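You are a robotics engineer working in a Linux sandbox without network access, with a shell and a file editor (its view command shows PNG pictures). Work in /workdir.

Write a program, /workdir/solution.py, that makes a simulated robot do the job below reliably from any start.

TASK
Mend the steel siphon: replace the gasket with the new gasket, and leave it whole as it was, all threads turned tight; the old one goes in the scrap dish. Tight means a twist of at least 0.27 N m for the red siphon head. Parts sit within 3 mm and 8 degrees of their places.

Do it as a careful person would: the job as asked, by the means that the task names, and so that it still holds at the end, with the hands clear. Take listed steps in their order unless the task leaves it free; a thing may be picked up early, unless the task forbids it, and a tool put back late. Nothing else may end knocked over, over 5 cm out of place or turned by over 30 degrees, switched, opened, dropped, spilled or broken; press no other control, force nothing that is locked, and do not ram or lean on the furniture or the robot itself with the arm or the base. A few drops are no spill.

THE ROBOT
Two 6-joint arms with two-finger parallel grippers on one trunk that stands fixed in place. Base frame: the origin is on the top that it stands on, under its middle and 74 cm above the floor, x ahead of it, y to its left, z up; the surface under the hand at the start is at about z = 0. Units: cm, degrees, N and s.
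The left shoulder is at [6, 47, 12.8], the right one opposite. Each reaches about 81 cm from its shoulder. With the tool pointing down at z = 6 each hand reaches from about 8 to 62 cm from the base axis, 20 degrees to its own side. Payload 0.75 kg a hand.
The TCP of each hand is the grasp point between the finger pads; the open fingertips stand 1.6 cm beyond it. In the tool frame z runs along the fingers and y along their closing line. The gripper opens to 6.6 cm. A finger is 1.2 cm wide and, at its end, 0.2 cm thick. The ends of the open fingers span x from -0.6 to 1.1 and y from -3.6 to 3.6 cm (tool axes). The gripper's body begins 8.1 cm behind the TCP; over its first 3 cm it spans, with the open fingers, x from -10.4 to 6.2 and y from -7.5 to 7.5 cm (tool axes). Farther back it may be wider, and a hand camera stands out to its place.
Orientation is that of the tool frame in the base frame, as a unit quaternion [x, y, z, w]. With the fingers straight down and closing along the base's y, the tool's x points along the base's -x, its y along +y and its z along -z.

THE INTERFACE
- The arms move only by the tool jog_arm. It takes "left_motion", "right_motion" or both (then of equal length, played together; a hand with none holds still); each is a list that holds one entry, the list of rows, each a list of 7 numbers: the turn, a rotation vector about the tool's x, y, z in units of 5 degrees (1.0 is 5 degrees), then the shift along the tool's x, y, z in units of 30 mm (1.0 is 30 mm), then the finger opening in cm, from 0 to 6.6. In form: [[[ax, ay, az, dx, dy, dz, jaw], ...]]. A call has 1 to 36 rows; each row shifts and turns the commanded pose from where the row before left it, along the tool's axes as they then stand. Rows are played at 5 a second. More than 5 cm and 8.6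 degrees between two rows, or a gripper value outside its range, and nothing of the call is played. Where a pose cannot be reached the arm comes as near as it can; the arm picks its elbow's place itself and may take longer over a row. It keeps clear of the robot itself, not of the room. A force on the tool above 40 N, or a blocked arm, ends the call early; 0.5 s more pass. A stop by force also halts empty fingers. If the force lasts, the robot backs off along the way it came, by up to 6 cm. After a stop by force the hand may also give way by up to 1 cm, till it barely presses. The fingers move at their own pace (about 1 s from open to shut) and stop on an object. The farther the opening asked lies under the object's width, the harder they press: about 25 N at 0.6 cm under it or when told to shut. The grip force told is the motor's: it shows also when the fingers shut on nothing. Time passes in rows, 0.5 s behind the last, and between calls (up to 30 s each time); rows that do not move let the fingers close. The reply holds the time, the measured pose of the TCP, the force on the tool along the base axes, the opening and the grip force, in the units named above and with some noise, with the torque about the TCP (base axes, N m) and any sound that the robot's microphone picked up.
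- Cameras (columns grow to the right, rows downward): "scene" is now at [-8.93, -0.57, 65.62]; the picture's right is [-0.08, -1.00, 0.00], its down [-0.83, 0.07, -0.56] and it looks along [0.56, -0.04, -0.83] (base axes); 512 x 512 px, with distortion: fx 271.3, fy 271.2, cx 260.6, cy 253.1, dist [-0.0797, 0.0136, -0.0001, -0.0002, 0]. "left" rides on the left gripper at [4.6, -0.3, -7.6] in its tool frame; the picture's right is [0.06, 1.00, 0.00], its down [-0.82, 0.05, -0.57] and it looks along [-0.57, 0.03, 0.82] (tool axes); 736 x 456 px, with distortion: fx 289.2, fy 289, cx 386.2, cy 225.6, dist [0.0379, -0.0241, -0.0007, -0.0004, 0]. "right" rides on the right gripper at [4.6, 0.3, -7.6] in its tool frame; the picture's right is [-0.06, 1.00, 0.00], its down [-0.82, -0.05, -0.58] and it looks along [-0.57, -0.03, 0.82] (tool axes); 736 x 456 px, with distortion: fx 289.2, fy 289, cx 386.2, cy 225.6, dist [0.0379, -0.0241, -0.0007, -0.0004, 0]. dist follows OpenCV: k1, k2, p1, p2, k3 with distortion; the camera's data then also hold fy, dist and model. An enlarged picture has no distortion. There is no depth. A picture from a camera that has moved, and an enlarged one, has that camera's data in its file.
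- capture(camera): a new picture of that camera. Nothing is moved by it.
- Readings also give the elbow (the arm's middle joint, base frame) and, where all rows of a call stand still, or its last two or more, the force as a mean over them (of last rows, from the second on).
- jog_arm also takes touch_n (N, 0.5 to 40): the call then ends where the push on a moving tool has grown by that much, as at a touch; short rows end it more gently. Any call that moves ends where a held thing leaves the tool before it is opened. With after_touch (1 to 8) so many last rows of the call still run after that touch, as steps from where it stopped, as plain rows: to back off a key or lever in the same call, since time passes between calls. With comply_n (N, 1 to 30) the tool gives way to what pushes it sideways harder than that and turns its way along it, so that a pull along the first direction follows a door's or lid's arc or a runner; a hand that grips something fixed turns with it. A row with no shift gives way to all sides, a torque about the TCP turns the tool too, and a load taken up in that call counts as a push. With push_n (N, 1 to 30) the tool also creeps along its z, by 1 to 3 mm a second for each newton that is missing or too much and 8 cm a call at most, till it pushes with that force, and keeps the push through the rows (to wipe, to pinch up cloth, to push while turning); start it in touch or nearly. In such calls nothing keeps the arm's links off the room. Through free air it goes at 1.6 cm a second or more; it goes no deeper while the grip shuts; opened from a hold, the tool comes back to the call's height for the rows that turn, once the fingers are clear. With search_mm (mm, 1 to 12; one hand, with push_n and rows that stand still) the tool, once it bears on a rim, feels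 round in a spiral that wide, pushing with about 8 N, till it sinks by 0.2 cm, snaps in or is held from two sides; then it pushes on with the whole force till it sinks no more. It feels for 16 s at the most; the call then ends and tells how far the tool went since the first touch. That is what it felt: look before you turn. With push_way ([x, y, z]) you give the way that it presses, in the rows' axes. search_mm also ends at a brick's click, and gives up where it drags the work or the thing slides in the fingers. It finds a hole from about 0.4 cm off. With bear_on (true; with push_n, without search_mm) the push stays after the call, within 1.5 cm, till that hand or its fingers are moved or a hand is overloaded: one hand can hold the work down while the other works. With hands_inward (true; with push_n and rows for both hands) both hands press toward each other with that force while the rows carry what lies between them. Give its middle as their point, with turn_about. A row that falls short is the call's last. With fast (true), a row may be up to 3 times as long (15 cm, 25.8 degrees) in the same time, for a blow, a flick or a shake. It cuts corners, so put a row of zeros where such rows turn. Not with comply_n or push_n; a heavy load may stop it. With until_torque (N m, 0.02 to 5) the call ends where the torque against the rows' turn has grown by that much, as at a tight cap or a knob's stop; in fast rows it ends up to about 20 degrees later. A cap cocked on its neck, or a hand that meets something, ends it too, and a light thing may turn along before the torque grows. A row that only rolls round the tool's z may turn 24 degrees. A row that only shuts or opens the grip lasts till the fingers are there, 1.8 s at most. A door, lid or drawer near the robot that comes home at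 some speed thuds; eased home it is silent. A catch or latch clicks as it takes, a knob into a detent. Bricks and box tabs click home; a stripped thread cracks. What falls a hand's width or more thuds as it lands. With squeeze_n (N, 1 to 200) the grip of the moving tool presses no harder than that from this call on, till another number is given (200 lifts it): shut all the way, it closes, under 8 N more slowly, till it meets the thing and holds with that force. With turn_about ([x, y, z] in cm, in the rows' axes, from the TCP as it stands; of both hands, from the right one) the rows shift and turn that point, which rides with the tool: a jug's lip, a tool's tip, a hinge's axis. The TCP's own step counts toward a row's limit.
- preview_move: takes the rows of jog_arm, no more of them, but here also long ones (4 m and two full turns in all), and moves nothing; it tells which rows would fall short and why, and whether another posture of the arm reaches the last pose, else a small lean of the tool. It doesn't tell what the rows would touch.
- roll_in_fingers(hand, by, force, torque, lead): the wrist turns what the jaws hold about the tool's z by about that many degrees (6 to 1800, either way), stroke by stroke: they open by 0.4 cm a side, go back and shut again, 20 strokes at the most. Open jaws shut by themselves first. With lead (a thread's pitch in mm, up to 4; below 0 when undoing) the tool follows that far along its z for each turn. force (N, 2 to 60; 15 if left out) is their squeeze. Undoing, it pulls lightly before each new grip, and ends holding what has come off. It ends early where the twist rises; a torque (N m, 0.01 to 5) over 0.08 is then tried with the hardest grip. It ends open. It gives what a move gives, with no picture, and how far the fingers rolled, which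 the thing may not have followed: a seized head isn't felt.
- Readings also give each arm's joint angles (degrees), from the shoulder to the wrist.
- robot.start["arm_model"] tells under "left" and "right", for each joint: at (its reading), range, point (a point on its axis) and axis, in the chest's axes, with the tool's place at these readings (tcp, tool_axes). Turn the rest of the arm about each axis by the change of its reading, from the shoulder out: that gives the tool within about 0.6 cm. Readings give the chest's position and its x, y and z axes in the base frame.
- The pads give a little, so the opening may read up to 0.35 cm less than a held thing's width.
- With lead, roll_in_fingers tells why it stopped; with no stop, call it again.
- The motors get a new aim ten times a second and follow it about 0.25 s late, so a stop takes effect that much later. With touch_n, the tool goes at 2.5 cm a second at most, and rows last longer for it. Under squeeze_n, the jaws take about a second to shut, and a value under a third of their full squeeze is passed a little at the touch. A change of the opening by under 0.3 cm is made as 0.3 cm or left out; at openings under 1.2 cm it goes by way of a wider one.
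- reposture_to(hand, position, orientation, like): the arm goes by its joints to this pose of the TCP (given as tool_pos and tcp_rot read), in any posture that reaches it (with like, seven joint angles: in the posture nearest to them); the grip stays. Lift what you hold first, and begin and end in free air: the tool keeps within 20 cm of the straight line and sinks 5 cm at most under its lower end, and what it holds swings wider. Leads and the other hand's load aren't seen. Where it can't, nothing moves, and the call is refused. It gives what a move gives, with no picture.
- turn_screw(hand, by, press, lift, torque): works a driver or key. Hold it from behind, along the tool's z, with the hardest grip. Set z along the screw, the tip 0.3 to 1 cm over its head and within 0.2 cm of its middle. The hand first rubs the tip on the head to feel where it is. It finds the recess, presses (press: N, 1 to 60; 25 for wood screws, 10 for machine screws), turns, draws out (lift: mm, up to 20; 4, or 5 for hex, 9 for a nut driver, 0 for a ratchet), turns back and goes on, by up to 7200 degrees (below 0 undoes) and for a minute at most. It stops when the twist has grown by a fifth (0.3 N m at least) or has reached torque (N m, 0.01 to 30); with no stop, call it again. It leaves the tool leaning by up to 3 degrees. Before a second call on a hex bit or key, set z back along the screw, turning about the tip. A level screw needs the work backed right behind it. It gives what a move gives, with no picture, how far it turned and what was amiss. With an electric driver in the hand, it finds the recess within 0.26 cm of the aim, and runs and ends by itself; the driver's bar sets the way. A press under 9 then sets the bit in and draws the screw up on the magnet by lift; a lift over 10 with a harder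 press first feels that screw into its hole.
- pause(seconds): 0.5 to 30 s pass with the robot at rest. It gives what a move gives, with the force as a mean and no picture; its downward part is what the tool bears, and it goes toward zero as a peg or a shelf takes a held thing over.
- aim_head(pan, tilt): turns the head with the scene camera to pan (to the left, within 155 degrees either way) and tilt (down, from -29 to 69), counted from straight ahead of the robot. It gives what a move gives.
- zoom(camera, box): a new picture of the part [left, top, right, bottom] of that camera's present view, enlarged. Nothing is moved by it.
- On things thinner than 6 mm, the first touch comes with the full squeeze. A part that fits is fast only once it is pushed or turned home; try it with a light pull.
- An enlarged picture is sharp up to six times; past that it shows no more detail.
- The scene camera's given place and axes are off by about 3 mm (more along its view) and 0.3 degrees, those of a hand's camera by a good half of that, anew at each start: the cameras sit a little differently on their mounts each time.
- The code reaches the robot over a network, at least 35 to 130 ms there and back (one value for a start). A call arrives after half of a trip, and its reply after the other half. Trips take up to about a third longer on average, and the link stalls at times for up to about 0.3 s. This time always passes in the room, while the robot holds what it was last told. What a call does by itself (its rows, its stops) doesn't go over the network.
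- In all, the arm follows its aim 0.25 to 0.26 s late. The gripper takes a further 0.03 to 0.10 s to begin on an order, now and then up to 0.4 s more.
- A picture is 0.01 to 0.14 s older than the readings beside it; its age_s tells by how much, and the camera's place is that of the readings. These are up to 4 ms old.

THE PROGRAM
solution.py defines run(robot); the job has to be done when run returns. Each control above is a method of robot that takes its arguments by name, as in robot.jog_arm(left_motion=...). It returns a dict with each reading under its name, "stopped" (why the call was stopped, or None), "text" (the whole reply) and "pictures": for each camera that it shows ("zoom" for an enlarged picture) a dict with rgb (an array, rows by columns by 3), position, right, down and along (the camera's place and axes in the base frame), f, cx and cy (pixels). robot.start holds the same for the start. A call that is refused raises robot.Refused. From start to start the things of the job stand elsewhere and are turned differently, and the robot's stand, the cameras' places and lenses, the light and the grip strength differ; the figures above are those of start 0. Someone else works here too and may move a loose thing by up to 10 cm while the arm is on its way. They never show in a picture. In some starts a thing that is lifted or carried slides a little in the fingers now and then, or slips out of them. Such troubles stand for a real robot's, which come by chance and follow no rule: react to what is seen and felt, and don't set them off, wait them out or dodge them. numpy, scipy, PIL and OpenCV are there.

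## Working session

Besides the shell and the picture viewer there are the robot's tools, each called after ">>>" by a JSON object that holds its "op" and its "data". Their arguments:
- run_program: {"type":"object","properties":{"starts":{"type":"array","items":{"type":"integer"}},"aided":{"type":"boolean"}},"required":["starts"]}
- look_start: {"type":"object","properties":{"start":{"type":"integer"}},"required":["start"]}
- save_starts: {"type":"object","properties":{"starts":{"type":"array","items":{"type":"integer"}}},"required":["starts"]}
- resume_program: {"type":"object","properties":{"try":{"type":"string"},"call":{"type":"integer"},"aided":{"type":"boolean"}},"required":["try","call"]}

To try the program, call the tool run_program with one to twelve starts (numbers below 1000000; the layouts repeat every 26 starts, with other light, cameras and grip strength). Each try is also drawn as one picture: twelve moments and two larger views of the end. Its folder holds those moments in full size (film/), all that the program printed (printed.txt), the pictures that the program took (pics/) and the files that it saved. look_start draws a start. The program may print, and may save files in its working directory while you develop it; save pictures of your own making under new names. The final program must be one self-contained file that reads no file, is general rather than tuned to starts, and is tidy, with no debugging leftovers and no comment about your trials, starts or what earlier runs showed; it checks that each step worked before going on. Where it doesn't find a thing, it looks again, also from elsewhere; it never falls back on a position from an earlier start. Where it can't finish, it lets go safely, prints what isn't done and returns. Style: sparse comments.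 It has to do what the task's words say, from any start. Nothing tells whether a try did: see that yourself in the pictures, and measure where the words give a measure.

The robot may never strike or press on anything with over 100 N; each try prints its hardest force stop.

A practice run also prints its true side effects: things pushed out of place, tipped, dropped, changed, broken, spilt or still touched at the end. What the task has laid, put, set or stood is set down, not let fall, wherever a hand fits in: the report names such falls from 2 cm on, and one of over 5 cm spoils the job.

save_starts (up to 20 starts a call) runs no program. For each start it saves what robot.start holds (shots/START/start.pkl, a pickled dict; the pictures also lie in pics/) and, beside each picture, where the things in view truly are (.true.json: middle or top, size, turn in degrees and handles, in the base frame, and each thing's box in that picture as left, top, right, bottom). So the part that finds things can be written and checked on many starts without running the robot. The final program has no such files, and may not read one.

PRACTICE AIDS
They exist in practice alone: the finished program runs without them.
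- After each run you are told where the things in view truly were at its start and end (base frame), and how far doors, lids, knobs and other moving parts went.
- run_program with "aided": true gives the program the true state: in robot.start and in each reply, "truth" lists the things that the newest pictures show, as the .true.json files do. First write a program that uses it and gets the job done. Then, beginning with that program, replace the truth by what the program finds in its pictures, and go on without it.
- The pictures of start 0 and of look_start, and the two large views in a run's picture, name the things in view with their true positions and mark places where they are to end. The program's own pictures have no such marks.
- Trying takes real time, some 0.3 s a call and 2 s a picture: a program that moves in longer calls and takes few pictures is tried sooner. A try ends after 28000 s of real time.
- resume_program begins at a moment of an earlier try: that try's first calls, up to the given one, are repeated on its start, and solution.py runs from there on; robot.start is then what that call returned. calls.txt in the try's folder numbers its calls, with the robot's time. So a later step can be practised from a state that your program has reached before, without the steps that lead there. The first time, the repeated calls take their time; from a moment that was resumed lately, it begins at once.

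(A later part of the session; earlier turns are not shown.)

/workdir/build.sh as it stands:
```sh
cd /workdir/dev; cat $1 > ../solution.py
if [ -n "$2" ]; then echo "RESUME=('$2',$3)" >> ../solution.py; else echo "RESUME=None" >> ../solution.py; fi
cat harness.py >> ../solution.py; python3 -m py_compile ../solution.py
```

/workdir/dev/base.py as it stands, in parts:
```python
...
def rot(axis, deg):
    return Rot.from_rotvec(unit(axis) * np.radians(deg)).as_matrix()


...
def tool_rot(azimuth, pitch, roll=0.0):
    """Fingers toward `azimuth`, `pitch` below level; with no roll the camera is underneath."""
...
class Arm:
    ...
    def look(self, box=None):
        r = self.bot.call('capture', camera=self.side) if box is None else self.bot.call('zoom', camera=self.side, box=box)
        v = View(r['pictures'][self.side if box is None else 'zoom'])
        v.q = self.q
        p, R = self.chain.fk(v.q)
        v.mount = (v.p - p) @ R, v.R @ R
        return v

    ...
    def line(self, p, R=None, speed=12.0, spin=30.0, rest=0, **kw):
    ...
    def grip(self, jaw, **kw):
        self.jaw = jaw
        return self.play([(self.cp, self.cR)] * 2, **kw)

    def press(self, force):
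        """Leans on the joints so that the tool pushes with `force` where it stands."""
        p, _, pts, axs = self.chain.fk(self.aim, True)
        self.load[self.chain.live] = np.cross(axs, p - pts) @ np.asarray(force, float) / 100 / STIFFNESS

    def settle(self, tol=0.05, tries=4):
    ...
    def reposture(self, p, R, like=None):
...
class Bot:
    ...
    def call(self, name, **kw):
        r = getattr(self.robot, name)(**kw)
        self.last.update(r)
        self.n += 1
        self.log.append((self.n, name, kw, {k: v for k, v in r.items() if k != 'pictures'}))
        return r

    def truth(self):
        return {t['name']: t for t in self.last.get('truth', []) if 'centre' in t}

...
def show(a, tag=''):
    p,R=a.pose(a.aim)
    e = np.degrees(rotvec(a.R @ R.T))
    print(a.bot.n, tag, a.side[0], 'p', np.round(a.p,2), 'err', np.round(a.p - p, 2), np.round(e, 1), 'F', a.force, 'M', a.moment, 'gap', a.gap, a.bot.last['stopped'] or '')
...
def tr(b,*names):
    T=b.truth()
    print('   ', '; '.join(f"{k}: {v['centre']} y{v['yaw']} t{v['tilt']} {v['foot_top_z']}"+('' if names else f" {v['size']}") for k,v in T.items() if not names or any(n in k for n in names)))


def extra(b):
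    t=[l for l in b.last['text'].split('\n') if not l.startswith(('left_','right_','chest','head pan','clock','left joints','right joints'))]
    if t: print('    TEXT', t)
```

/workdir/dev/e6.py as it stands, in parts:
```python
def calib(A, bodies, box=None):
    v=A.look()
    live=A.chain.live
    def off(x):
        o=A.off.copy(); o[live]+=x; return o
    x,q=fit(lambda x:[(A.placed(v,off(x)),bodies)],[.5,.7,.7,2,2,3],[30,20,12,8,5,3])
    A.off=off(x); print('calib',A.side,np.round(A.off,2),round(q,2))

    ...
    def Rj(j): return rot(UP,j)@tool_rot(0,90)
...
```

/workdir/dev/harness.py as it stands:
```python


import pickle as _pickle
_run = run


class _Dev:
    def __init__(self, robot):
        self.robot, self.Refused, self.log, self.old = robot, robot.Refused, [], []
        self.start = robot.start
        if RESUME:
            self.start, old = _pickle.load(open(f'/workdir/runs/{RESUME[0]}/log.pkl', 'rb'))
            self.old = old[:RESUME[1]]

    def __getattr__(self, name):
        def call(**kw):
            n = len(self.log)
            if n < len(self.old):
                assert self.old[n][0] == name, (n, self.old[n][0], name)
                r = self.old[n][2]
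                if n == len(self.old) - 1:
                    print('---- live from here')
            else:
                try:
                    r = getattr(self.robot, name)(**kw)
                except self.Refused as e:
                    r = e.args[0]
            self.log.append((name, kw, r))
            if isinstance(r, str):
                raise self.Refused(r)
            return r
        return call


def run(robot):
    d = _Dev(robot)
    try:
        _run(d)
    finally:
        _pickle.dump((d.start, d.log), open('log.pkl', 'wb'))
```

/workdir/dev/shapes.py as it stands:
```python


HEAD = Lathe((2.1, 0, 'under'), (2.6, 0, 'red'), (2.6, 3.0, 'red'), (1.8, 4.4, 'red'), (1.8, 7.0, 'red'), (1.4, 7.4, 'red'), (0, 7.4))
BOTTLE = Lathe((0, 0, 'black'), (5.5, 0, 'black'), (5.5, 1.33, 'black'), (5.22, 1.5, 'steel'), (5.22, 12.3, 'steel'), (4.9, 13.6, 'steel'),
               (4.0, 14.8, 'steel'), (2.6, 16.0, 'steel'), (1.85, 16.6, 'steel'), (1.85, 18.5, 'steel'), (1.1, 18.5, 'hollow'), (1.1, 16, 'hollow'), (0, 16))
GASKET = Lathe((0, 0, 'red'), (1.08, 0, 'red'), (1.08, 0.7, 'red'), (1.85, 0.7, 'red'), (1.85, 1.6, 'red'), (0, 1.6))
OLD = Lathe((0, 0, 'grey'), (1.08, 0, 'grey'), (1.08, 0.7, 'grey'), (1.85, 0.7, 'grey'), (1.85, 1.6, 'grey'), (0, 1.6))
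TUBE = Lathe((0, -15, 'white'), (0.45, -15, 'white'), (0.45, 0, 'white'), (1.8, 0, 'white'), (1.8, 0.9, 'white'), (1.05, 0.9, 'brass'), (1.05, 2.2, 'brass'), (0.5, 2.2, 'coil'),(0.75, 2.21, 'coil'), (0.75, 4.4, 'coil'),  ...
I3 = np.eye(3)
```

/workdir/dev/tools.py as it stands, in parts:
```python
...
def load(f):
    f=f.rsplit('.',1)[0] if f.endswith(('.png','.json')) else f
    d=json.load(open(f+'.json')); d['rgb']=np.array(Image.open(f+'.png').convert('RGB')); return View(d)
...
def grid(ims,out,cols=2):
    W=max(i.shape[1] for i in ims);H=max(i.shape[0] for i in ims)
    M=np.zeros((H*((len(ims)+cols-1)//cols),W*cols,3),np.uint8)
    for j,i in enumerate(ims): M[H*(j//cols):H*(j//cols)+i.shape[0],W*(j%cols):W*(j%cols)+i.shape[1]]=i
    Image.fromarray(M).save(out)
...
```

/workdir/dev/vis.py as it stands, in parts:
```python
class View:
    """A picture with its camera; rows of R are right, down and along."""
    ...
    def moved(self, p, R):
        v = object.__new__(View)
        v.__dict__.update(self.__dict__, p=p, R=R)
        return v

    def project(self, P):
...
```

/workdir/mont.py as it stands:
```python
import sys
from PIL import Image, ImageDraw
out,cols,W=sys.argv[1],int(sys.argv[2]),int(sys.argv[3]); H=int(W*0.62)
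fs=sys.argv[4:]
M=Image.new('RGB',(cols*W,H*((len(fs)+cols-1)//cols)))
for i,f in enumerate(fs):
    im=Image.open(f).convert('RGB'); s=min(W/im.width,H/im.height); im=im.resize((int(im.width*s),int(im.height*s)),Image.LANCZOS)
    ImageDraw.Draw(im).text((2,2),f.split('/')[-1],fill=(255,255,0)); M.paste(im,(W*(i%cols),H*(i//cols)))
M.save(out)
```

>>> {"op": "resume_program", "data": {"try": "021_start0", "call": 162, "aided": true}}

```text
start 0: the program ran to its end; ended at 301 s after 48 calls; force stops 0; side effects: soda tube is still touched; picture: runs/022_start0/film.png
truly, at the start (base frame, cm): new gasket middle [18.1, 18.8, 0.8], turned 129.0 degrees; red siphon head middle [25.6, 4.5, 21.1], turned -90.0 degrees; scrap dish top [19.2, -22.6, 0.4], turned -63.0 degrees; steel siphon bottle middle [25.6, 5.0, 9.3], turned -90.0 degrees; tube stand middle [30.6, 25.0, 3.8], turned -90.0 degrees; leaflet middle [52.9, 38.8, 13.3], turned -93.0 degrees; scrap dish middle [19.2, -22.6, 1.3], turned -63.0 degrees
truly, at the end (base frame, cm): new gasket middle [18.1, 18.8, 0.8], turned 129.0 degrees; white dip tube middle [24.7, -15.4, 30.2], turned -67.0 degrees; brass valve middle [24.7, -15.5, 39.3], turned -66.0 degrees; valve spring middle [24.7, -15.5, 40.1], turned -66.0 degrees; red siphon head middle [8.0, 15.2, 3.8], turned 3.0 degrees; gasket middle [25.1, 4.5, 18.9], turned -75.0 degrees; scrap dish top [19.2, -22.6, 0.4], turned -63.0 degrees; steel siphon bottle middle [25.1, 4.6, 9.3], turned -77.0 degrees; tube stand middle [30.6, 25.0, 3.8], turned -90.0 degrees; scrap dish middle [19.2, -22.6, 1.3], turned -63.0 degrees; leaflet middle [52.9, 38.8, 13.3], turned -93.0 degrees
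164 grip [25.34  4.82 20.42] [ 1.9 -4.3 -0.3] 3.24 [25.2, 4.7, 18.6] [17.8, 19.4] 0 [0.0, 18.5] 0
    TEXT ['taken']
166 3 [25.33  4.88 20.68] [ -5.8  10.3 -14.2] 3.19 [25.2, 4.7, 18.8] [18.0, 19.6] 0 [0.0, 18.5] 0
    TEXT ['taken']
168 5 [25.34  4.88 20.7 ] [ -2.9   4.1 -11.5] 3.19 [25.2, 4.7, 18.8] [18.0, 19.6] 0 [0.0, 18.5] 0
    TEXT ['taken']
170 7 [25.37  4.86 20.86] [-1.7  2.5 -8.7] 3.19 [25.2, 4.7, 19.0] [18.1, 19.8] 1 [0.0, 18.5] 0
    TEXT ['taken']
172 9 [25.48  4.6  21.8 ] [ 1.4 -3.6 -2.3] 3.2 [25.4, 4.4, 19.9] [19.0, 20.8] 2 [0.0, 18.5] 0
    TEXT ['taken']
174 hover [25.42  4.75 21.27] [-4.   7.8 -4. ] 3.2 [25.3, 4.6, 19.4] [18.5, 20.2] 1 [0.0, 18.5] 0
    TEXT ['taken']
176 0 [25.43  4.75 20.97] [  4.  -10.8   6.7] 3.19 [25.3, 4.6, 19.1] [18.2, 19.9] 1 [0.0, 18.5] 0
    TEXT ['taken']
178 -3 [25.37  4.8  20.87] [ 3.5 -7.   8.7] 3.19 [25.2, 4.6, 19.0] [18.1, 19.8] 1 [0.0, 18.5] 0
    TEXT ['taken']
180 -5 [25.37  4.8  20.87] [ 1.4 -2.2  7.4] 3.19 [25.2, 4.6, 19.0] [18.1, 19.8] 1 [0.0, 18.5] 0
    TEXT ['taken']
182 -7 [25.36  4.82 20.79] [-0.3  1.1  4.2] 3.19 [25.2, 4.6, 18.9] [18.1, 19.8] 1 [0.0, 18.5] 0
    TEXT ['taken']
184 -9 [25.27  4.87 20.61] [ 0.8 -5.7 12.1] 3.19 [25.2, 4.7, 18.7] [17.7, 19.7] 4 [0.0, 18.5] 0
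    TEXT ['taken']
187 open [25.33  5.04 20.63] [-3.5  6.2 -4.5] 6.57 [25.2, 4.7, 18.7] [17.8, 19.7] 4 [0.0, 18.5] 0
    TEXT ['taken']
19.5 [25.47  4.7  20.57] [-0.4  1.7 -5.4] [0.0, 18.5]
20 [25.43  4.75 21.01] [-1.3  4.5 -5.7] [0.0, 18.5]
20.5 [25.48  4.69 21.58] [-3.4  9.1 -3.9] [0.0, 18.5]
21 [25.48  4.69 22.25] [-4.1 10.6 -5.5] [0.0, 18.5]
21.5 [25.44  4.73 22.68] [-4.  10.7 -5.5] [0.0, 18.5]
21 [25.43  4.62 22.44] [ 5.2 -8.7  4.1] [0.0, 18.5]
20.5 [25.44  4.62 21.85] [  6.3 -10.    3.5] [0.0, 18.5]
20 [25.44  4.6  21.32] [  6.2 -10.6   2.4] [0.0, 18.5]
19.5 [25.44  4.6  20.85] [  5.9 -10.9   3.9] [0.0, 18.5]
19 [25.45  4.58 20.36] [  6.4 -12.7   3.5] [0.0, 18.5]
18.9 [25.45  4.58 20.36] [ 4.8 -9.8  3.4] [0.0, 18.5]
19.5 [25.36  4.84 20.19] [-3.8  9.  -4.7]
20 [25.41  4.81 20.36] [-4.7 10.1 -4.7]
20.5 [25.42  4.79 20.39] [-5.6  9.1 -5.3]
21 [25.4   4.77 20.9 ] [-4.5 10.3 -5.1]
21.5 [25.41  4.78 21.41] [-5.4 10.  -3.9]
21 [25.48  4.7  20.92] [  4.4 -10.    3.9]
20.5 [25.45  4.71 20.58] [  5.1 -11.2   4.4]
20 [25.45  4.7  20.04] [  4.5 -11.    3.1]
```

```bash
cd /workdir; sed -i "s/'left joints','right joints'))\]/'left joints','right joints','taken'))]/" dev/base.py
sed 's/b.n>149/b.n>214/' dev/e5.py > dev/e6.py; cat >> dev/e6.py <<'E'
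    def st(t):
        L.look(); T=b.truth(); g=T['new gasket']; o=T['steel siphon bottle']
        print(b.n,t,np.round(L.p,2),L.force,L.moment[2],L.gap,g['centre'],g['foot_top_z'],g['tilt'],g['yaw'],'|',o['foot_top_z'],o['tilt'],o['yaw']); extra(b); return g['foot_top_z'][0]
    def seat():
        L.press([0,0,0]); L.grip(6.6); L.line(B+[0,0,22.5],Rj(0)); L.grip(2.2); L.line(B+[0,0,21.8],speed=2); L.settle()
        for f in (0,6,10,14,20,26):
            L.press([0,0,-f]); L.line(B+[0,0,21.0],speed=2,rest=2)
            if st(-f)<17.85: break
        L.press([0,0,0]); L.line(B+[0,0,22.5]); L.grip(6.6); st('seated')
    seat()
    L.line(B+[0,0,20.5],speed=4); L.settle(); L.grip(0,squeeze_n=15)
    for f in (2,4):
        L.press([0,0,f])
        for j in (15,-15,0):
            L.line(B+[0,0,20.6],Rj(j),speed=2,rest=1); z=st(('twist',f,j))
        if z>18.4: break
    seat()
    L.line(B+[0,0,20.5],speed=4); L.settle(); L.grip(0,squeeze_n=15)
    piv=B+[1.85,0,18.5]
    for a in (4,8,12,16):
        Q=rot([0,1,0],a); L.line(piv+Q@(B+[0,0,20.5]-piv),Q@Rj(0),speed=2,rest=1); st(('tilt',a))
    L.line(B+[0,0,23],Rj(0),speed=2); st('up')
E
./build.sh "base.py vis.py shapes.py e6.py" 021_start0 214 && echo ok
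```

```text
ok
```

>>> {"op": "resume_program", "data": {"try": "021_start0", "call": 214, "aided": true}}

```text
start 0: the program ran to its end; ended at 364 s after 64 calls; force stops 0; side effects: soda gasket is still touched; soda tube is still touched; picture: runs/023_start0/film.png
truly, at the start (base frame, cm): new gasket middle [18.1, 18.8, 0.8], turned 129.0 degrees; red siphon head middle [25.6, 4.5, 21.1], turned -90.0 degrees; scrap dish top [19.2, -22.6, 0.4], turned -63.0 degrees; steel siphon bottle middle [25.6, 5.0, 9.3], turned -90.0 degrees; tube stand middle [30.6, 25.0, 3.8], turned -90.0 degrees; leaflet middle [52.9, 38.8, 13.3], turned -93.0 degrees; scrap dish middle [19.2, -22.6, 1.3], turned -63.0 degrees
truly, at the end (base frame, cm): new gasket middle [25.3, 4.5, 21.0], turned 133.0 degrees; white dip tube middle [24.7, -15.5, 30.2], turned -67.0 degrees; brass valve middle [24.6, -15.6, 39.4], turned -67.0 degrees; valve spring middle [24.7, -15.6, 40.2], turned -67.0 degrees; red siphon head middle [8.0, 15.2, 3.8], turned 3.0 degrees; gasket middle [18.1, 27.6, 0.8], turned -66.0 degrees; scrap dish top [19.2, -22.6, 0.4], turned -63.0 degrees; steel siphon bottle middle [25.2, 4.7, 9.3], turned -66.0 degrees; tube stand middle [30.6, 25.0, 3.8], turned -90.0 degrees; scrap dish middle [19.2, -22.6, 1.3], turned -63.0 degrees
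224 0 [25.3   4.72 21.57] [ 5.  -9.8  7.3] -0.05 2.25 [25.2, 4.7, 19.0] [18.1, 19.8] 2 130.0 | [0.0, 18.5] 0 -67.0
226 -6 [25.28  4.75 21.43] [ 2.8 -5.5  7.5] 0.01 2.29 [25.2, 4.7, 18.8] [18.0, 19.7] 1 130.0 | [0.0, 18.5] 0 -67.0
228 -10 [25.27  4.73 21.25] [ 1.2 -0.7  9.8] 0.01 2.29 [25.2, 4.7, 18.7] [17.8, 19.5] 1 130.0 | [0.0, 18.5] 0 -67.0
231 seated [25.36  4.74 22.51] [-4.2 10.8 -5.4] -0.04 6.59 [25.2, 4.7, 18.7] [17.8, 19.5] 0 130.0 | [0.0, 18.5] 0 -67.0
239 ('twist', 2, 15) [25.22  4.74 20.65] [-3.1  5.8 -6.2] -0.13 3.1 [25.2, 4.5, 18.7] [17.9, 19.5] 1 146.0 | [0.0, 18.5] 0 -67.0
241 ('twist', 2, -15) [25.26  4.73 20.82] [-2.3  5.4 -5.8] 0.13 3.1 [25.2, 4.7, 18.9] [18.0, 19.7] 0 117.0 | [0.0, 18.5] 0 -67.0
243 ('twist', 2, 0) [25.27  4.72 20.85] [-1.8  6.2 -6.3] -0.11 3.1 [25.2, 4.6, 18.9] [18.1, 19.7] 0 132.0 | [0.0, 18.5] 0 -67.0
245 ('twist', 4, 15) [25.34  4.67 20.9 ] [ 3.4 -5.2  0.3] -0.16 3.08 [25.3, 4.4, 18.9] [18.1, 19.7] 1 147.0 | [0.0, 18.5] 0 -66.0
247 ('twist', 4, -15) [25.33  4.7  21.02] [-0.9  2.1 -4.3] 0.09 3.1 [25.3, 4.7, 19.0] [18.2, 19.9] 1 118.0 | [0.0, 18.5] 0 -66.0
249 ('twist', 4, 0) [25.33  4.7  21.06] [-0.3  1.4 -4.6] -0.04 3.1 [25.3, 4.6, 19.1] [18.2, 19.9] 1 132.0 | [0.0, 18.5] 0 -66.0
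255 0 [25.28  4.72 21.54] [ 4.5 -8.5  6.7] -0.06 2.11 [25.2, 4.6, 19.0] [18.2, 19.8] 0 132.0 | [0.0, 18.5] 0 -66.0
257 -6 [25.21  4.8  21.34] [ 3.2 -5.7  8.6] 0.01 2.11 [25.2, 4.7, 18.8] [18.0, 19.6] 0 132.0 | [0.0, 18.5] 0 -66.0
259 -10 [25.23  4.82 21.19] [ 3.7 -7.1 15.1] -0.02 2.11 [25.2, 4.7, 18.6] [17.8, 19.4] 0 132.0 | [0.0, 18.5] 0 -66.0
262 seated [25.26  4.69 22.37] [-3.1  6.7 -2.9] 0.05 6.61 [25.2, 4.7, 18.6] [17.8, 19.4] 0 132.0 | [0.0, 18.5] 0 -66.0
270 ('tilt', 4) [25.27  4.73 20.55] [-6.8 11.2  0.3] 0.05 3.08 [25.2, 4.7, 18.7] [17.8, 19.6] 2 133.0 | [0.0, 18.5] 0 -66.0
272 ('tilt', 8) [25.4   4.71 20.63] [-7.  11.1 -0.2] 0.11 3.08 [25.2, 4.7, 18.8] [17.7, 19.8] 5 133.0 | [0.0, 18.5] 0 -66.0
274 ('tilt', 12) [25.56  4.7  20.7 ] [-7.4 11.4 -0.6] 0.11 3.08 [25.2, 4.6, 18.9] [17.7, 20.1] 10 133.0 | [0.0, 18.5] 0 -66.0
276 ('tilt', 16) [25.78  4.74 20.88] [-7.4 10.6 -5.4] 0.11 3.08 [25.3, 4.7, 19.1] [17.7, 20.5] 13 132.0 | [0.0, 18.5] 0 -66.0
278 up [25.26  4.64 22.96] [  6.8 -12.5   4.5] -0.09 3.08 [25.3, 4.5, 21.0] [20.1, 22.0] 3 133.0 | [0.0, 18.5] 0 -66.0
```

```bash
cd /workdir
python3 - <<'E'
s=open('/workdir/dev/e6.py').read()
a=s.rindex("    L.line(B+[0,0,20.5],speed=4); L.settle(); L.grip(0,squeeze_n=15)")
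open('/workdir/dev/e7.py','w').write(s[:a].replace('b.n>214','b.n>262')+'''
    L.line(B+[0,0,26]); L.line(B+[0,14,26]); L.reposture(B-tool_rot(al,0)[:,2]*14+[0,0,22],tool_rot(al,35))
    Rr.line(top+[0,0,1],Rt,speed=6); Rr.line(top+[0,0,-0.3],Rt,speed=3); Rr.settle(); show(Rr)
    Rr.look([340,270,450,340]); L.look([330,130,440,200]); b.call('zoom',camera='scene',box=[185,215,270,300]); tr(b,'tube')
    print('MARK',b.n)
    for z in (1,1.5,3,8,14,15.8,16.3,16.6):
        Rr.line(top-[0,0,z],Rt,speed=3,rest=1); show(Rr); T=b.truth(); print([(T[n]['centre'],T[n]['tilt']) for n in ('white dip tube','brass valve','valve spring','new gasket') if n in T])
    Rr.grip(6.6); Rr.line(top-[0,0,16.5]-d*8,Rt,speed=6); Rr.look(); tr(b,'tube','valve')
    Rr.reposture(B-np.array([np.cos(np.radians(az)),np.sin(np.radians(az)),0])*16+[0,0,24],tool_rot(az,35))
    print('MARK',b.n)
    L.reposture(H+[0,0,20],Rj(0)); H=np.array(b.truth()['red siphon head']['centre'])*[1,1,0]+[0,0.5,0]
    L.line(H+[0,0,12],Rj(0)); L.settle(); calib(L,[(HEAD,H,I3)]); L.line(H+[0,0,2.8],speed=5); L.settle(); L.grip(0,squeeze_n=200); show(L); L.look()
    L.line(H+[0,0,28.5]); L.line(B+[0,0,28.5],Rj(-40)); L.settle(); L.look(); calib(L,[(BOTTLE,B,I3)]); L.line(B+[0,0,27.5]); L.settle(); tr(b,'head')
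    L.look(); Rr.look([310,100,470,260]);b.call('zoom',camera='scene',box=[185,200,270,285])
    print('MARK',b.n)
''')
E
./build.sh "base.py vis.py shapes.py e7.py" 023_start0 262 && echo ok
```

```text
ok
```

>>> {"op": "resume_program", "data": {"try": "023_start0", "call": 262, "aided": true}}

```text
start 0: the program ran to its end; ended at 417 s after 53 calls; force stops 0; side effects: soda head is still touched; picture: runs/024_start0/film.png
truly, at the start (base frame, cm): new gasket middle [18.1, 18.8, 0.8], turned 129.0 degrees; red siphon head middle [25.6, 4.5, 21.1], turned -90.0 degrees; scrap dish top [19.2, -22.6, 0.4], turned -63.0 degrees; steel siphon bottle middle [25.6, 5.0, 9.3], turned -90.0 degrees; tube stand middle [30.6, 25.0, 3.8], turned -90.0 degrees; leaflet middle [52.9, 38.8, 13.3], turned -93.0 degrees; scrap dish middle [19.2, -22.6, 1.3], turned -63.0 degrees
truly, at the end (base frame, cm): new gasket middle [25.2, 4.7, 18.6], turned 132.0 degrees; white dip tube middle [25.2, 4.7, 12.8], turned -68.0 degrees; brass valve middle [25.2, 4.8, 21.9], turned -68.0 degrees; valve spring middle [25.3, 4.8, 22.7], turned -68.0 degrees; red siphon head middle [25.3, 4.3, 28.6], turned -38.0 degrees; gasket middle [18.1, 27.6, 0.8], turned -66.0 degrees; scrap dish top [19.2, -22.6, 0.4], turned -63.0 degrees; steel siphon bottle middle [25.2, 4.7, 9.3], turned -66.0 degrees; scrap dish middle [19.2, -22.6, 1.3], turned -63.0 degrees; tube stand middle [30.6, 25.0, 3.8], turned -90.0 degrees
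1  r p [25.31  4.2  36.43] err [-0.03 -0.01 -0.2 ] [-0.4 -0.4  0. ] F [ 0.6  1.6 -5.3] M [ 0.08 -0.01  0.04] gap 3.44 
    white dip tube: [25.2, 4.6, 28.5] y-67.0 t0 [20.2, 36.9]; tube stand: [30.6, 25.0, 3.8] y-90.0 t0 [0.0, 7.5]
MARK 274
275  r p [25.35  4.22 36.  ] err [0.01 0.01 0.07] [ 0.1  0.2 -0.3] F [4.  4.3 2.8] M [-0.08  0.03  0.09] gap 3.44 
[([25.1, 4.7, 28.1], 1), ([25.2, 4.7, 37.2], 1), ([25.2, 4.7, 38.0], 1), ([25.2, 4.7, 18.6], 0)]
276  r p [25.21  4.22 35.48] err [-0.13  0.01  0.05] [0.4 0.  0.1] F [3.5 4.  3.2] M [-0.08  0.03  0.05] gap 3.44 
[([25.0, 4.7, 27.6], 1), ([25.0, 4.7, 36.7], 1), ([25.1, 4.6, 37.5], 1), ([25.2, 4.7, 18.6], 0)]
277  r p [25.35  4.23 34.01] err [0.01 0.01 0.09] [ 0.   0.2 -0.1] F [0.7 0.7 2.9] M [-0.1   0.01  0.07] gap 3.44 
[([25.1, 4.7, 26.1], 0), ([25.2, 4.7, 35.3], 0), ([25.2, 4.7, 36.1], 0), ([25.2, 4.7, 18.6], 0)]
278  r p [25.36  4.16 28.94] err [ 0.02 -0.06  0.02] [ 0.2  0.2 -0.3] F [-0.5  0.5  2.2] M [-0.07  0.04  0.09] gap 3.44 
[([25.2, 4.7, 21.2], 1), ([25.2, 4.6, 30.3], 1), ([25.3, 4.6, 31.1], 1), ([25.2, 4.7, 18.6], 0)]
279  r p [25.32  4.23 23.07] err [-0.02  0.01  0.14] [ 0.3  0.2 -0.4] F [0.6 0.3 4.2] M [-0.03  0.01 -0.06] gap 3.44 
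[([25.2, 4.8, 15.4], 1), ([25.3, 4.7, 24.6], 1), ([25.3, 4.7, 25.4], 1), ([25.2, 4.7, 18.6], 0)]
280  r p [25.29  4.24 21.1 ] err [-0.05  0.03 -0.03] [-0.1  0.2 -0.2] F [0.4 1.  3.5] M [-0.1  -0.04 -0.07] gap 3.44 
[([25.2, 4.7, 13.5], 0), ([25.2, 4.8, 22.7], 0), ([25.3, 4.8, 23.5], 0), ([25.2, 4.7, 18.6], 0)]
281  r p [25.28  4.28 20.7 ] err [-0.06  0.06  0.08] [ 0.   0.3 -0.1] F [-0.5  0.2  2.3] M [-0.11 -0.04 -0.05] gap 3.44 
[([25.2, 4.8, 13.1], 0), ([25.2, 4.8, 22.3], 0), ([25.3, 4.8, 23.1], 0), ([25.2, 4.7, 18.6], 0)]
282  r p [25.26  4.25 20.42] err [-0.08  0.03  0.09] [ 0.   0.3 -0.1] F [0.2 0.8 3.5] M [-0.14  0.   -0.05] gap 3.44 
[([25.2, 4.8, 12.8], 0), ([25.2, 4.8, 22.0], 0), ([25.3, 4.8, 22.8], 0), ([25.2, 4.7, 18.6], 0)]
    white dip tube: [25.2, 4.7, 12.8] y-68.0 t0 [4.4, 21.1]; brass valve: [25.2, 4.8, 21.9] y-68.0 t0 [20.3, 23.5]; valve spring: [25.3, 4.8, 22.7] y-68.0 t0 [21.6, 23.8]; tube stand: [30.6, 25.0, 3.8] y-90.0 t0 [0.0, 7.5]
MARK 286
calib left [ 0.35 -0.69  0.    1.35 -0.74 -0.7   4.34] 0.8
298  l p [ 7.99 15.62  2.79] err [-0.01 -0.09 -0.01] [-0.3  0.   0. ] F [-0.8 -4.4  0.4] M [ 0.03 -0.08  0.06] gap 5.13 
calib left [ 0.35 -0.69  0.    1.35 -0.74 -0.7   4.34] 0.0
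    red siphon head: [25.3, 4.3, 28.6] y-38.0 t0 [24.8, 32.4]
MARK 315
```

```bash
cd /workdir; sed 's/b.n>262/b.n>315/' dev/e7.py > dev/e8.py; cat >> dev/e8.py <<'E'
    def st(j):
        Rr.look([310,100,470,260]); T=b.truth(); h,o=T['red siphon head'],T['steel siphon bottle']
        print(b.n,j,'Mz',L.moment[2],'Fz',L.force[2],'z',round(L.p[2],2),'gap',L.gap,'head',h['yaw'],h['foot_top_z'],h['tilt'],'bottle',o['centre'][:2],o['yaw'],o['tilt']); extra(b)
    for z in (25,23,22,21.3,20.9):
        L.line(B+[0,0,z],speed=3,rest=1); st(z)
    print('MARK',b.n)
    L.press([0,0,-10]); L.line(B+[0,0,20.9],rest=1); st('press')
    for j in (-60,-75,-90,-120,-180):
        L.line(B+[0,0,20.9],Rj(j)); st(j)
    for k in range(6):
        L.press([0,0,0]); L.line(B+[0,0,L.p[2]])
        L.grip(6.6); L.line(B+[0,0,28.5]); 
        j0=90 if k else 0
        for j in (-90,0,90):
            if j<=j0+1: L.line(B+[0,0,28.5],Rj(j))
        if k==0: j0=0
        z=b.truth()['red siphon head']['foot_top_z'][0]+5
        L.line(B+[0,0,z]); L.settle(0.1); L.grip(0); L.press([0,0,-12]); L.line(B+[0,0,z],rest=1)
        for j in ((-45,-90) if k==0 else (0,-90)):
            L.line(B+[0,0,z],Rj(j),spin=30); z=L.p[2]
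        st(('stroke',k))
    print('MARK',b.n)
    for j in range(-100,-150,-10):
        L.line(B+[0,0,z],Rj(j),spin=30); st(j)
        if abs(L.moment[2])>0.6: break
    L.press([0,0,0]); L.line(B+[0,0,L.p[2]]); L.grip(6.6); L.line(B+[0,0,28.5]); st('end')
E
./build.sh "base.py vis.py shapes.py e8.py" 024_start0 315 && echo ok
```

```text
ok
```

>>> {"op": "resume_program", "data": {"try": "024_start0", "call": 315, "aided": true}}

```text
start 0: the program ran to its end; ended at 608 s after 120 calls; force stops 0; side effects: soda bottle was pushed out of place; picture: runs/025_start0/film.png
truly, at the start (base frame, cm): new gasket middle [18.1, 18.8, 0.8], turned 129.0 degrees; red siphon head middle [25.6, 4.5, 21.1], turned -90.0 degrees; scrap dish top [19.2, -22.6, 0.4], turned -63.0 degrees; steel siphon bottle middle [25.6, 5.0, 9.3], turned -90.0 degrees; tube stand middle [30.6, 25.0, 3.8], turned -90.0 degrees; leaflet middle [52.9, 38.8, 13.3], turned -93.0 degrees; scrap dish middle [19.2, -22.6, 1.3], turned -63.0 degrees
truly, at the end (base frame, cm): new gasket middle [28.0, -1.4, 18.6], turned 37.0 degrees; red siphon head middle [27.6, -1.8, 21.1], turned -127.0 degrees; gasket middle [18.1, 27.6, 0.8], turned -66.0 degrees; scrap dish top [19.2, -22.6, 0.4], turned -63.0 degrees; steel siphon bottle middle [27.9, -1.4, 9.3], turned -162.0 degrees; scrap dish middle [19.2, -22.6, 1.3], turned -63.0 degrees; tube stand middle [30.6, 25.0, 3.8], turned -90.0 degrees
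gap 5.13 head -72.0 [18.2, 25.8] 0 bottle [25.2, 4.7] -67.0 0
    TEXT ['2.85 times; it has an f, cx and cy of its own']
333 -90 Mz 0.16 Fz 8.4 z 20.94 gap 5.13 head -87.0 [18.2, 25.8] 0 bottle [25.2, 4.7] -67.0 0
    TEXT ['2.85 times; it has an f, cx and cy of its own']
335 -120 Mz 0.14 Fz 4.0 z 20.89 gap 5.13 head -117.0 [18.1, 25.7] 0 bottle [25.2, 4.7] -67.0 0
    TEXT ['2.85 times; it has an f, cx and cy of its own']
337 -180 Mz 0.19 Fz 13.3 z 20.87 gap 5.13 head -177.0 [18.1, 25.8] 1 bottle [25.3, 4.6] -67.0 1
    TEXT ['2.85 times; it has an f, cx and cy of its own']
348 ('stroke', 0) Mz 0.16 Fz 7.1 z 23.07 gap 4.97 head 93.0 [18.0, 25.6] 0 bottle [25.2, 4.7] -67.0 0
    TEXT ['2.85 times; it has an f, cx and cy of its own']
362 ('stroke', 1) Mz 0.15 Fz 14.9 z 22.92 gap 4.9 head -86.0 [17.8, 25.6] 1 bottle [25.3, 4.6] -68.0 1
    TEXT ['2.85 times; it has an f, cx and cy of its own']
378 ('stroke', 2) Mz 0.13 Fz 12.3 z 22.83 gap 4.9 head 94.0 [17.7, 25.6] 1 bottle [25.5, 4.5] -69.0 1
    TEXT ['2.85 times; it has an f, cx and cy of its own']
392 ('stroke', 3) Mz 0.17 Fz 16.5 z 22.78 gap 4.81 head -88.0 [17.5, 25.4] 1 bottle [26.1, 4.5] -77.0 1
    TEXT ['2.85 times; it has an f, cx and cy of its own']
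405 ('stroke', 4) Mz 0.17 Fz 16.1 z 22.38 gap 4.91 head 94.0 [17.4, 25.1] 0 bottle [26.2, 4.6] -77.0 0
    TEXT ['2.85 times; it has an f, cx and cy of its own']
421 ('stroke', 5) Mz 0.06 Fz 0.3 z 21.23 gap 0.52 head -88.0 [17.3, 25.6] 5 bottle [27.9, 1.4] -123.0 5
    TEXT ['2.85 times; it has an f, cx and cy of its own']
MARK 421
423 -100 Mz 0.33 Fz 5.0 z 21.24 gap 0.54 head -98.0 [17.5, 25.7] 7 bottle [27.5, 0.9] -133.0 7
    TEXT ['2.85 times; it has an f, cx and cy of its own']
425 -110 Mz 0.3 Fz 6.3 z 21.3 gap 0.54 head -108.0 [17.5, 25.8] 9 bottle [27.1, 0.3] -143.0 9
    TEXT ['2.85 times; it has an f, cx and cy of its own']
427 -120 Mz 0.26 Fz 6.2 z 21.32 gap 0.56 head -118.0 [17.5, 26.0] 11 bottle [26.7, -0.1] -152.0 11
    TEXT ['2.85 times; it has an f, cx and cy of its own']
429 -130 Mz 0.29 Fz 9.9 z 21.35 gap 0.56 head -127.0 [17.4, 26.1] 13 bottle [26.2, -0.5] -162.0 13
    TEXT ['2.85 times; it has an f, cx and cy of its own']
431 -140 Mz 0.19 Fz 7.9 z 21.35 gap 0.56 head -136.0 [17.3, 26.2] 15 bottle [25.6, -0.8] -171.0 15
    TEXT ['2.85 times; it has an f, cx and cy of its own']
435 end Mz 0.09 Fz -7.9 z 29.22 gap 6.61 head -127.0 [17.3, 24.9] 0 bottle [27.9, -1.4] -162.0 0
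    TEXT ['2.85 times; it has an f, cx and cy of its own']
```

```bash
cd /workdir
ls runs/024_start0/pics/*.png | xargs -n1 basename | tr '\n' ' '; python3 mont.py /tmp/m.png 3 520 $(ls runs/024_start0/pics/*.png | tail -12 | sed -n '1p;3,12p')  runs/015_start0/pics/$(ls runs/015_start0/pics | grep left.png | sed -n 3p)
```

```text
308_left.png 319_zoom.png 320_zoom.png 321_zoom.png 333_right.png 340_left.png 348_left.png 355_left.png 356_left.png 362_left.png 363_zoom.png 364_zoom.png 
```

View /tmp/m.png

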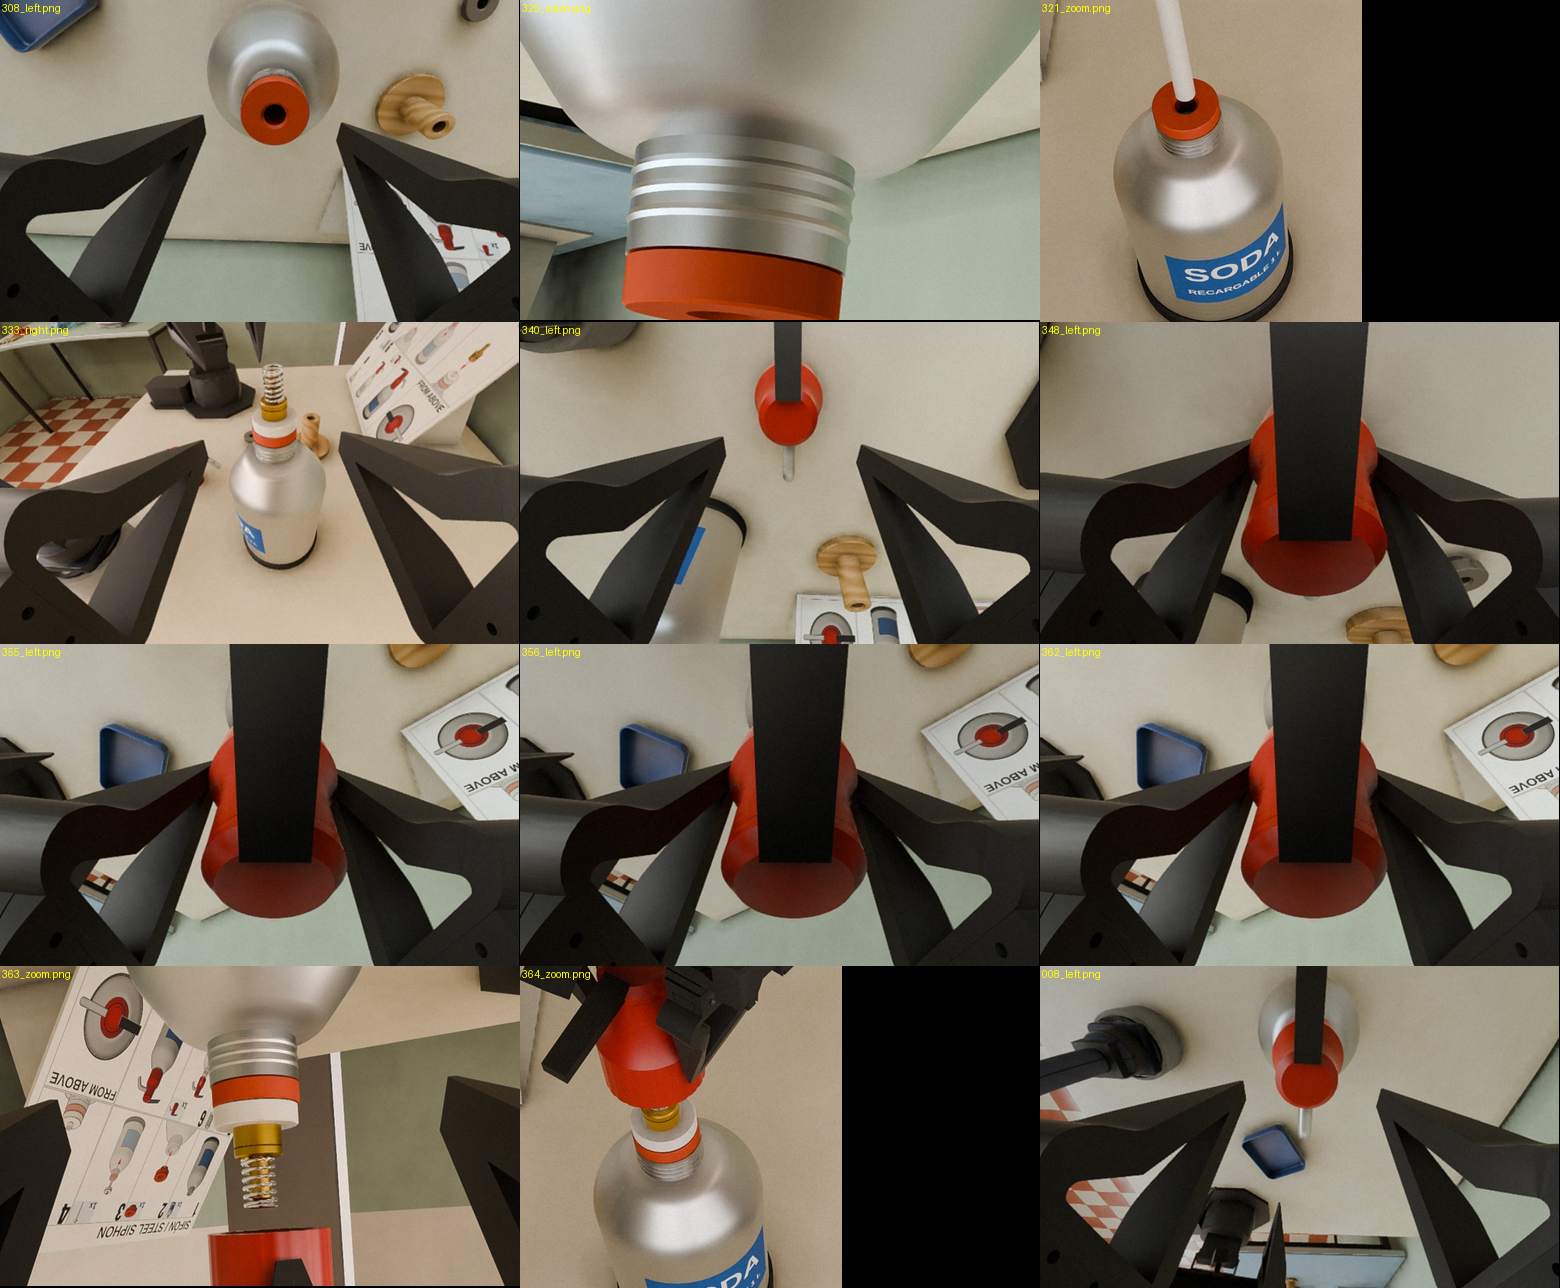

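```bash
cd /workdir; cat > /tmp/a.py <<'E'
exec(open('/workdir/dev/tools.py').read())
S=[pickle.load(open(f'/workdir/shots/{i}/start.pkl','rb')) for i in range(26)]
acc={}
for side in ('left','right'):
    M=[]
    for s in S:
        v=View(s['pictures'][side]); p=np.array(s[side+'_tool_pos']); R=Rot.from_quat(s[side+'_tcp_rot']).as_matrix()
        v=v.moved((v.p-p)@R,v.R@R); M.append(np.r_[v.p,v.R[2],v.f[0],v.c,s[side+'_finger_gap']])
        for sg in (1,-1):
            X,Z=np.meshgrid(np.arange(-2.5,3.5,0.0125),np.arange(2.5,-5,-0.0125))
            P=np.stack([X,0*X+3.3*sg,Z],-1); uv=v.project(P).astype(np.float32)
            g=v.rgb.astype(np.float32).mean(2); g=g/np.percentile(g,85)
            acc.setdefault((side,sg),[]).append(cv2.remap(g,uv[...,0],uv[...,1],cv2.INTER_LINEAR))
    M=np.array(M); print(side,M.mean(0),M.std(0))
ims=[]
for k,a in acc.items():
    im=np.clip(np.mean(a,0)**0.6*255,0,255).astype(np.uint8); im=cv2.cvtColor(im,cv2.COLOR_GRAY2RGB)
    for x in range(-2,4): cv2.line(im,(int((x+2.5)*80),0),(int((x+2.5)*80),600),(255,0,0) if x==0 else (0,120,255))
    for z in range(-4,3): cv2.line(im,(0,int((2.5-z)*80)),(480,int((2.5-z)*80)),(255,0,0) if z==0 else (0,120,255))
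    ims.append(im[:,60:420])
grid(ims,'/tmp/m.png',4)
E
python3 /tmp/a.py
```

```text
left [  4.62   -0.286  -7.561  -0.574   0.035   0.818 289.2   386.2   225.6     6.598] [0.083 0.082 0.014 0.001 0.001 0.001 0.    0.    0.    0.007]
right [  4.644   0.278  -7.612  -0.574  -0.034   0.818 289.2   386.2   225.6     6.598] [0.03  0.03  0.015 0.001 0.001 0.001 0.    0.    0.    0.007]
```

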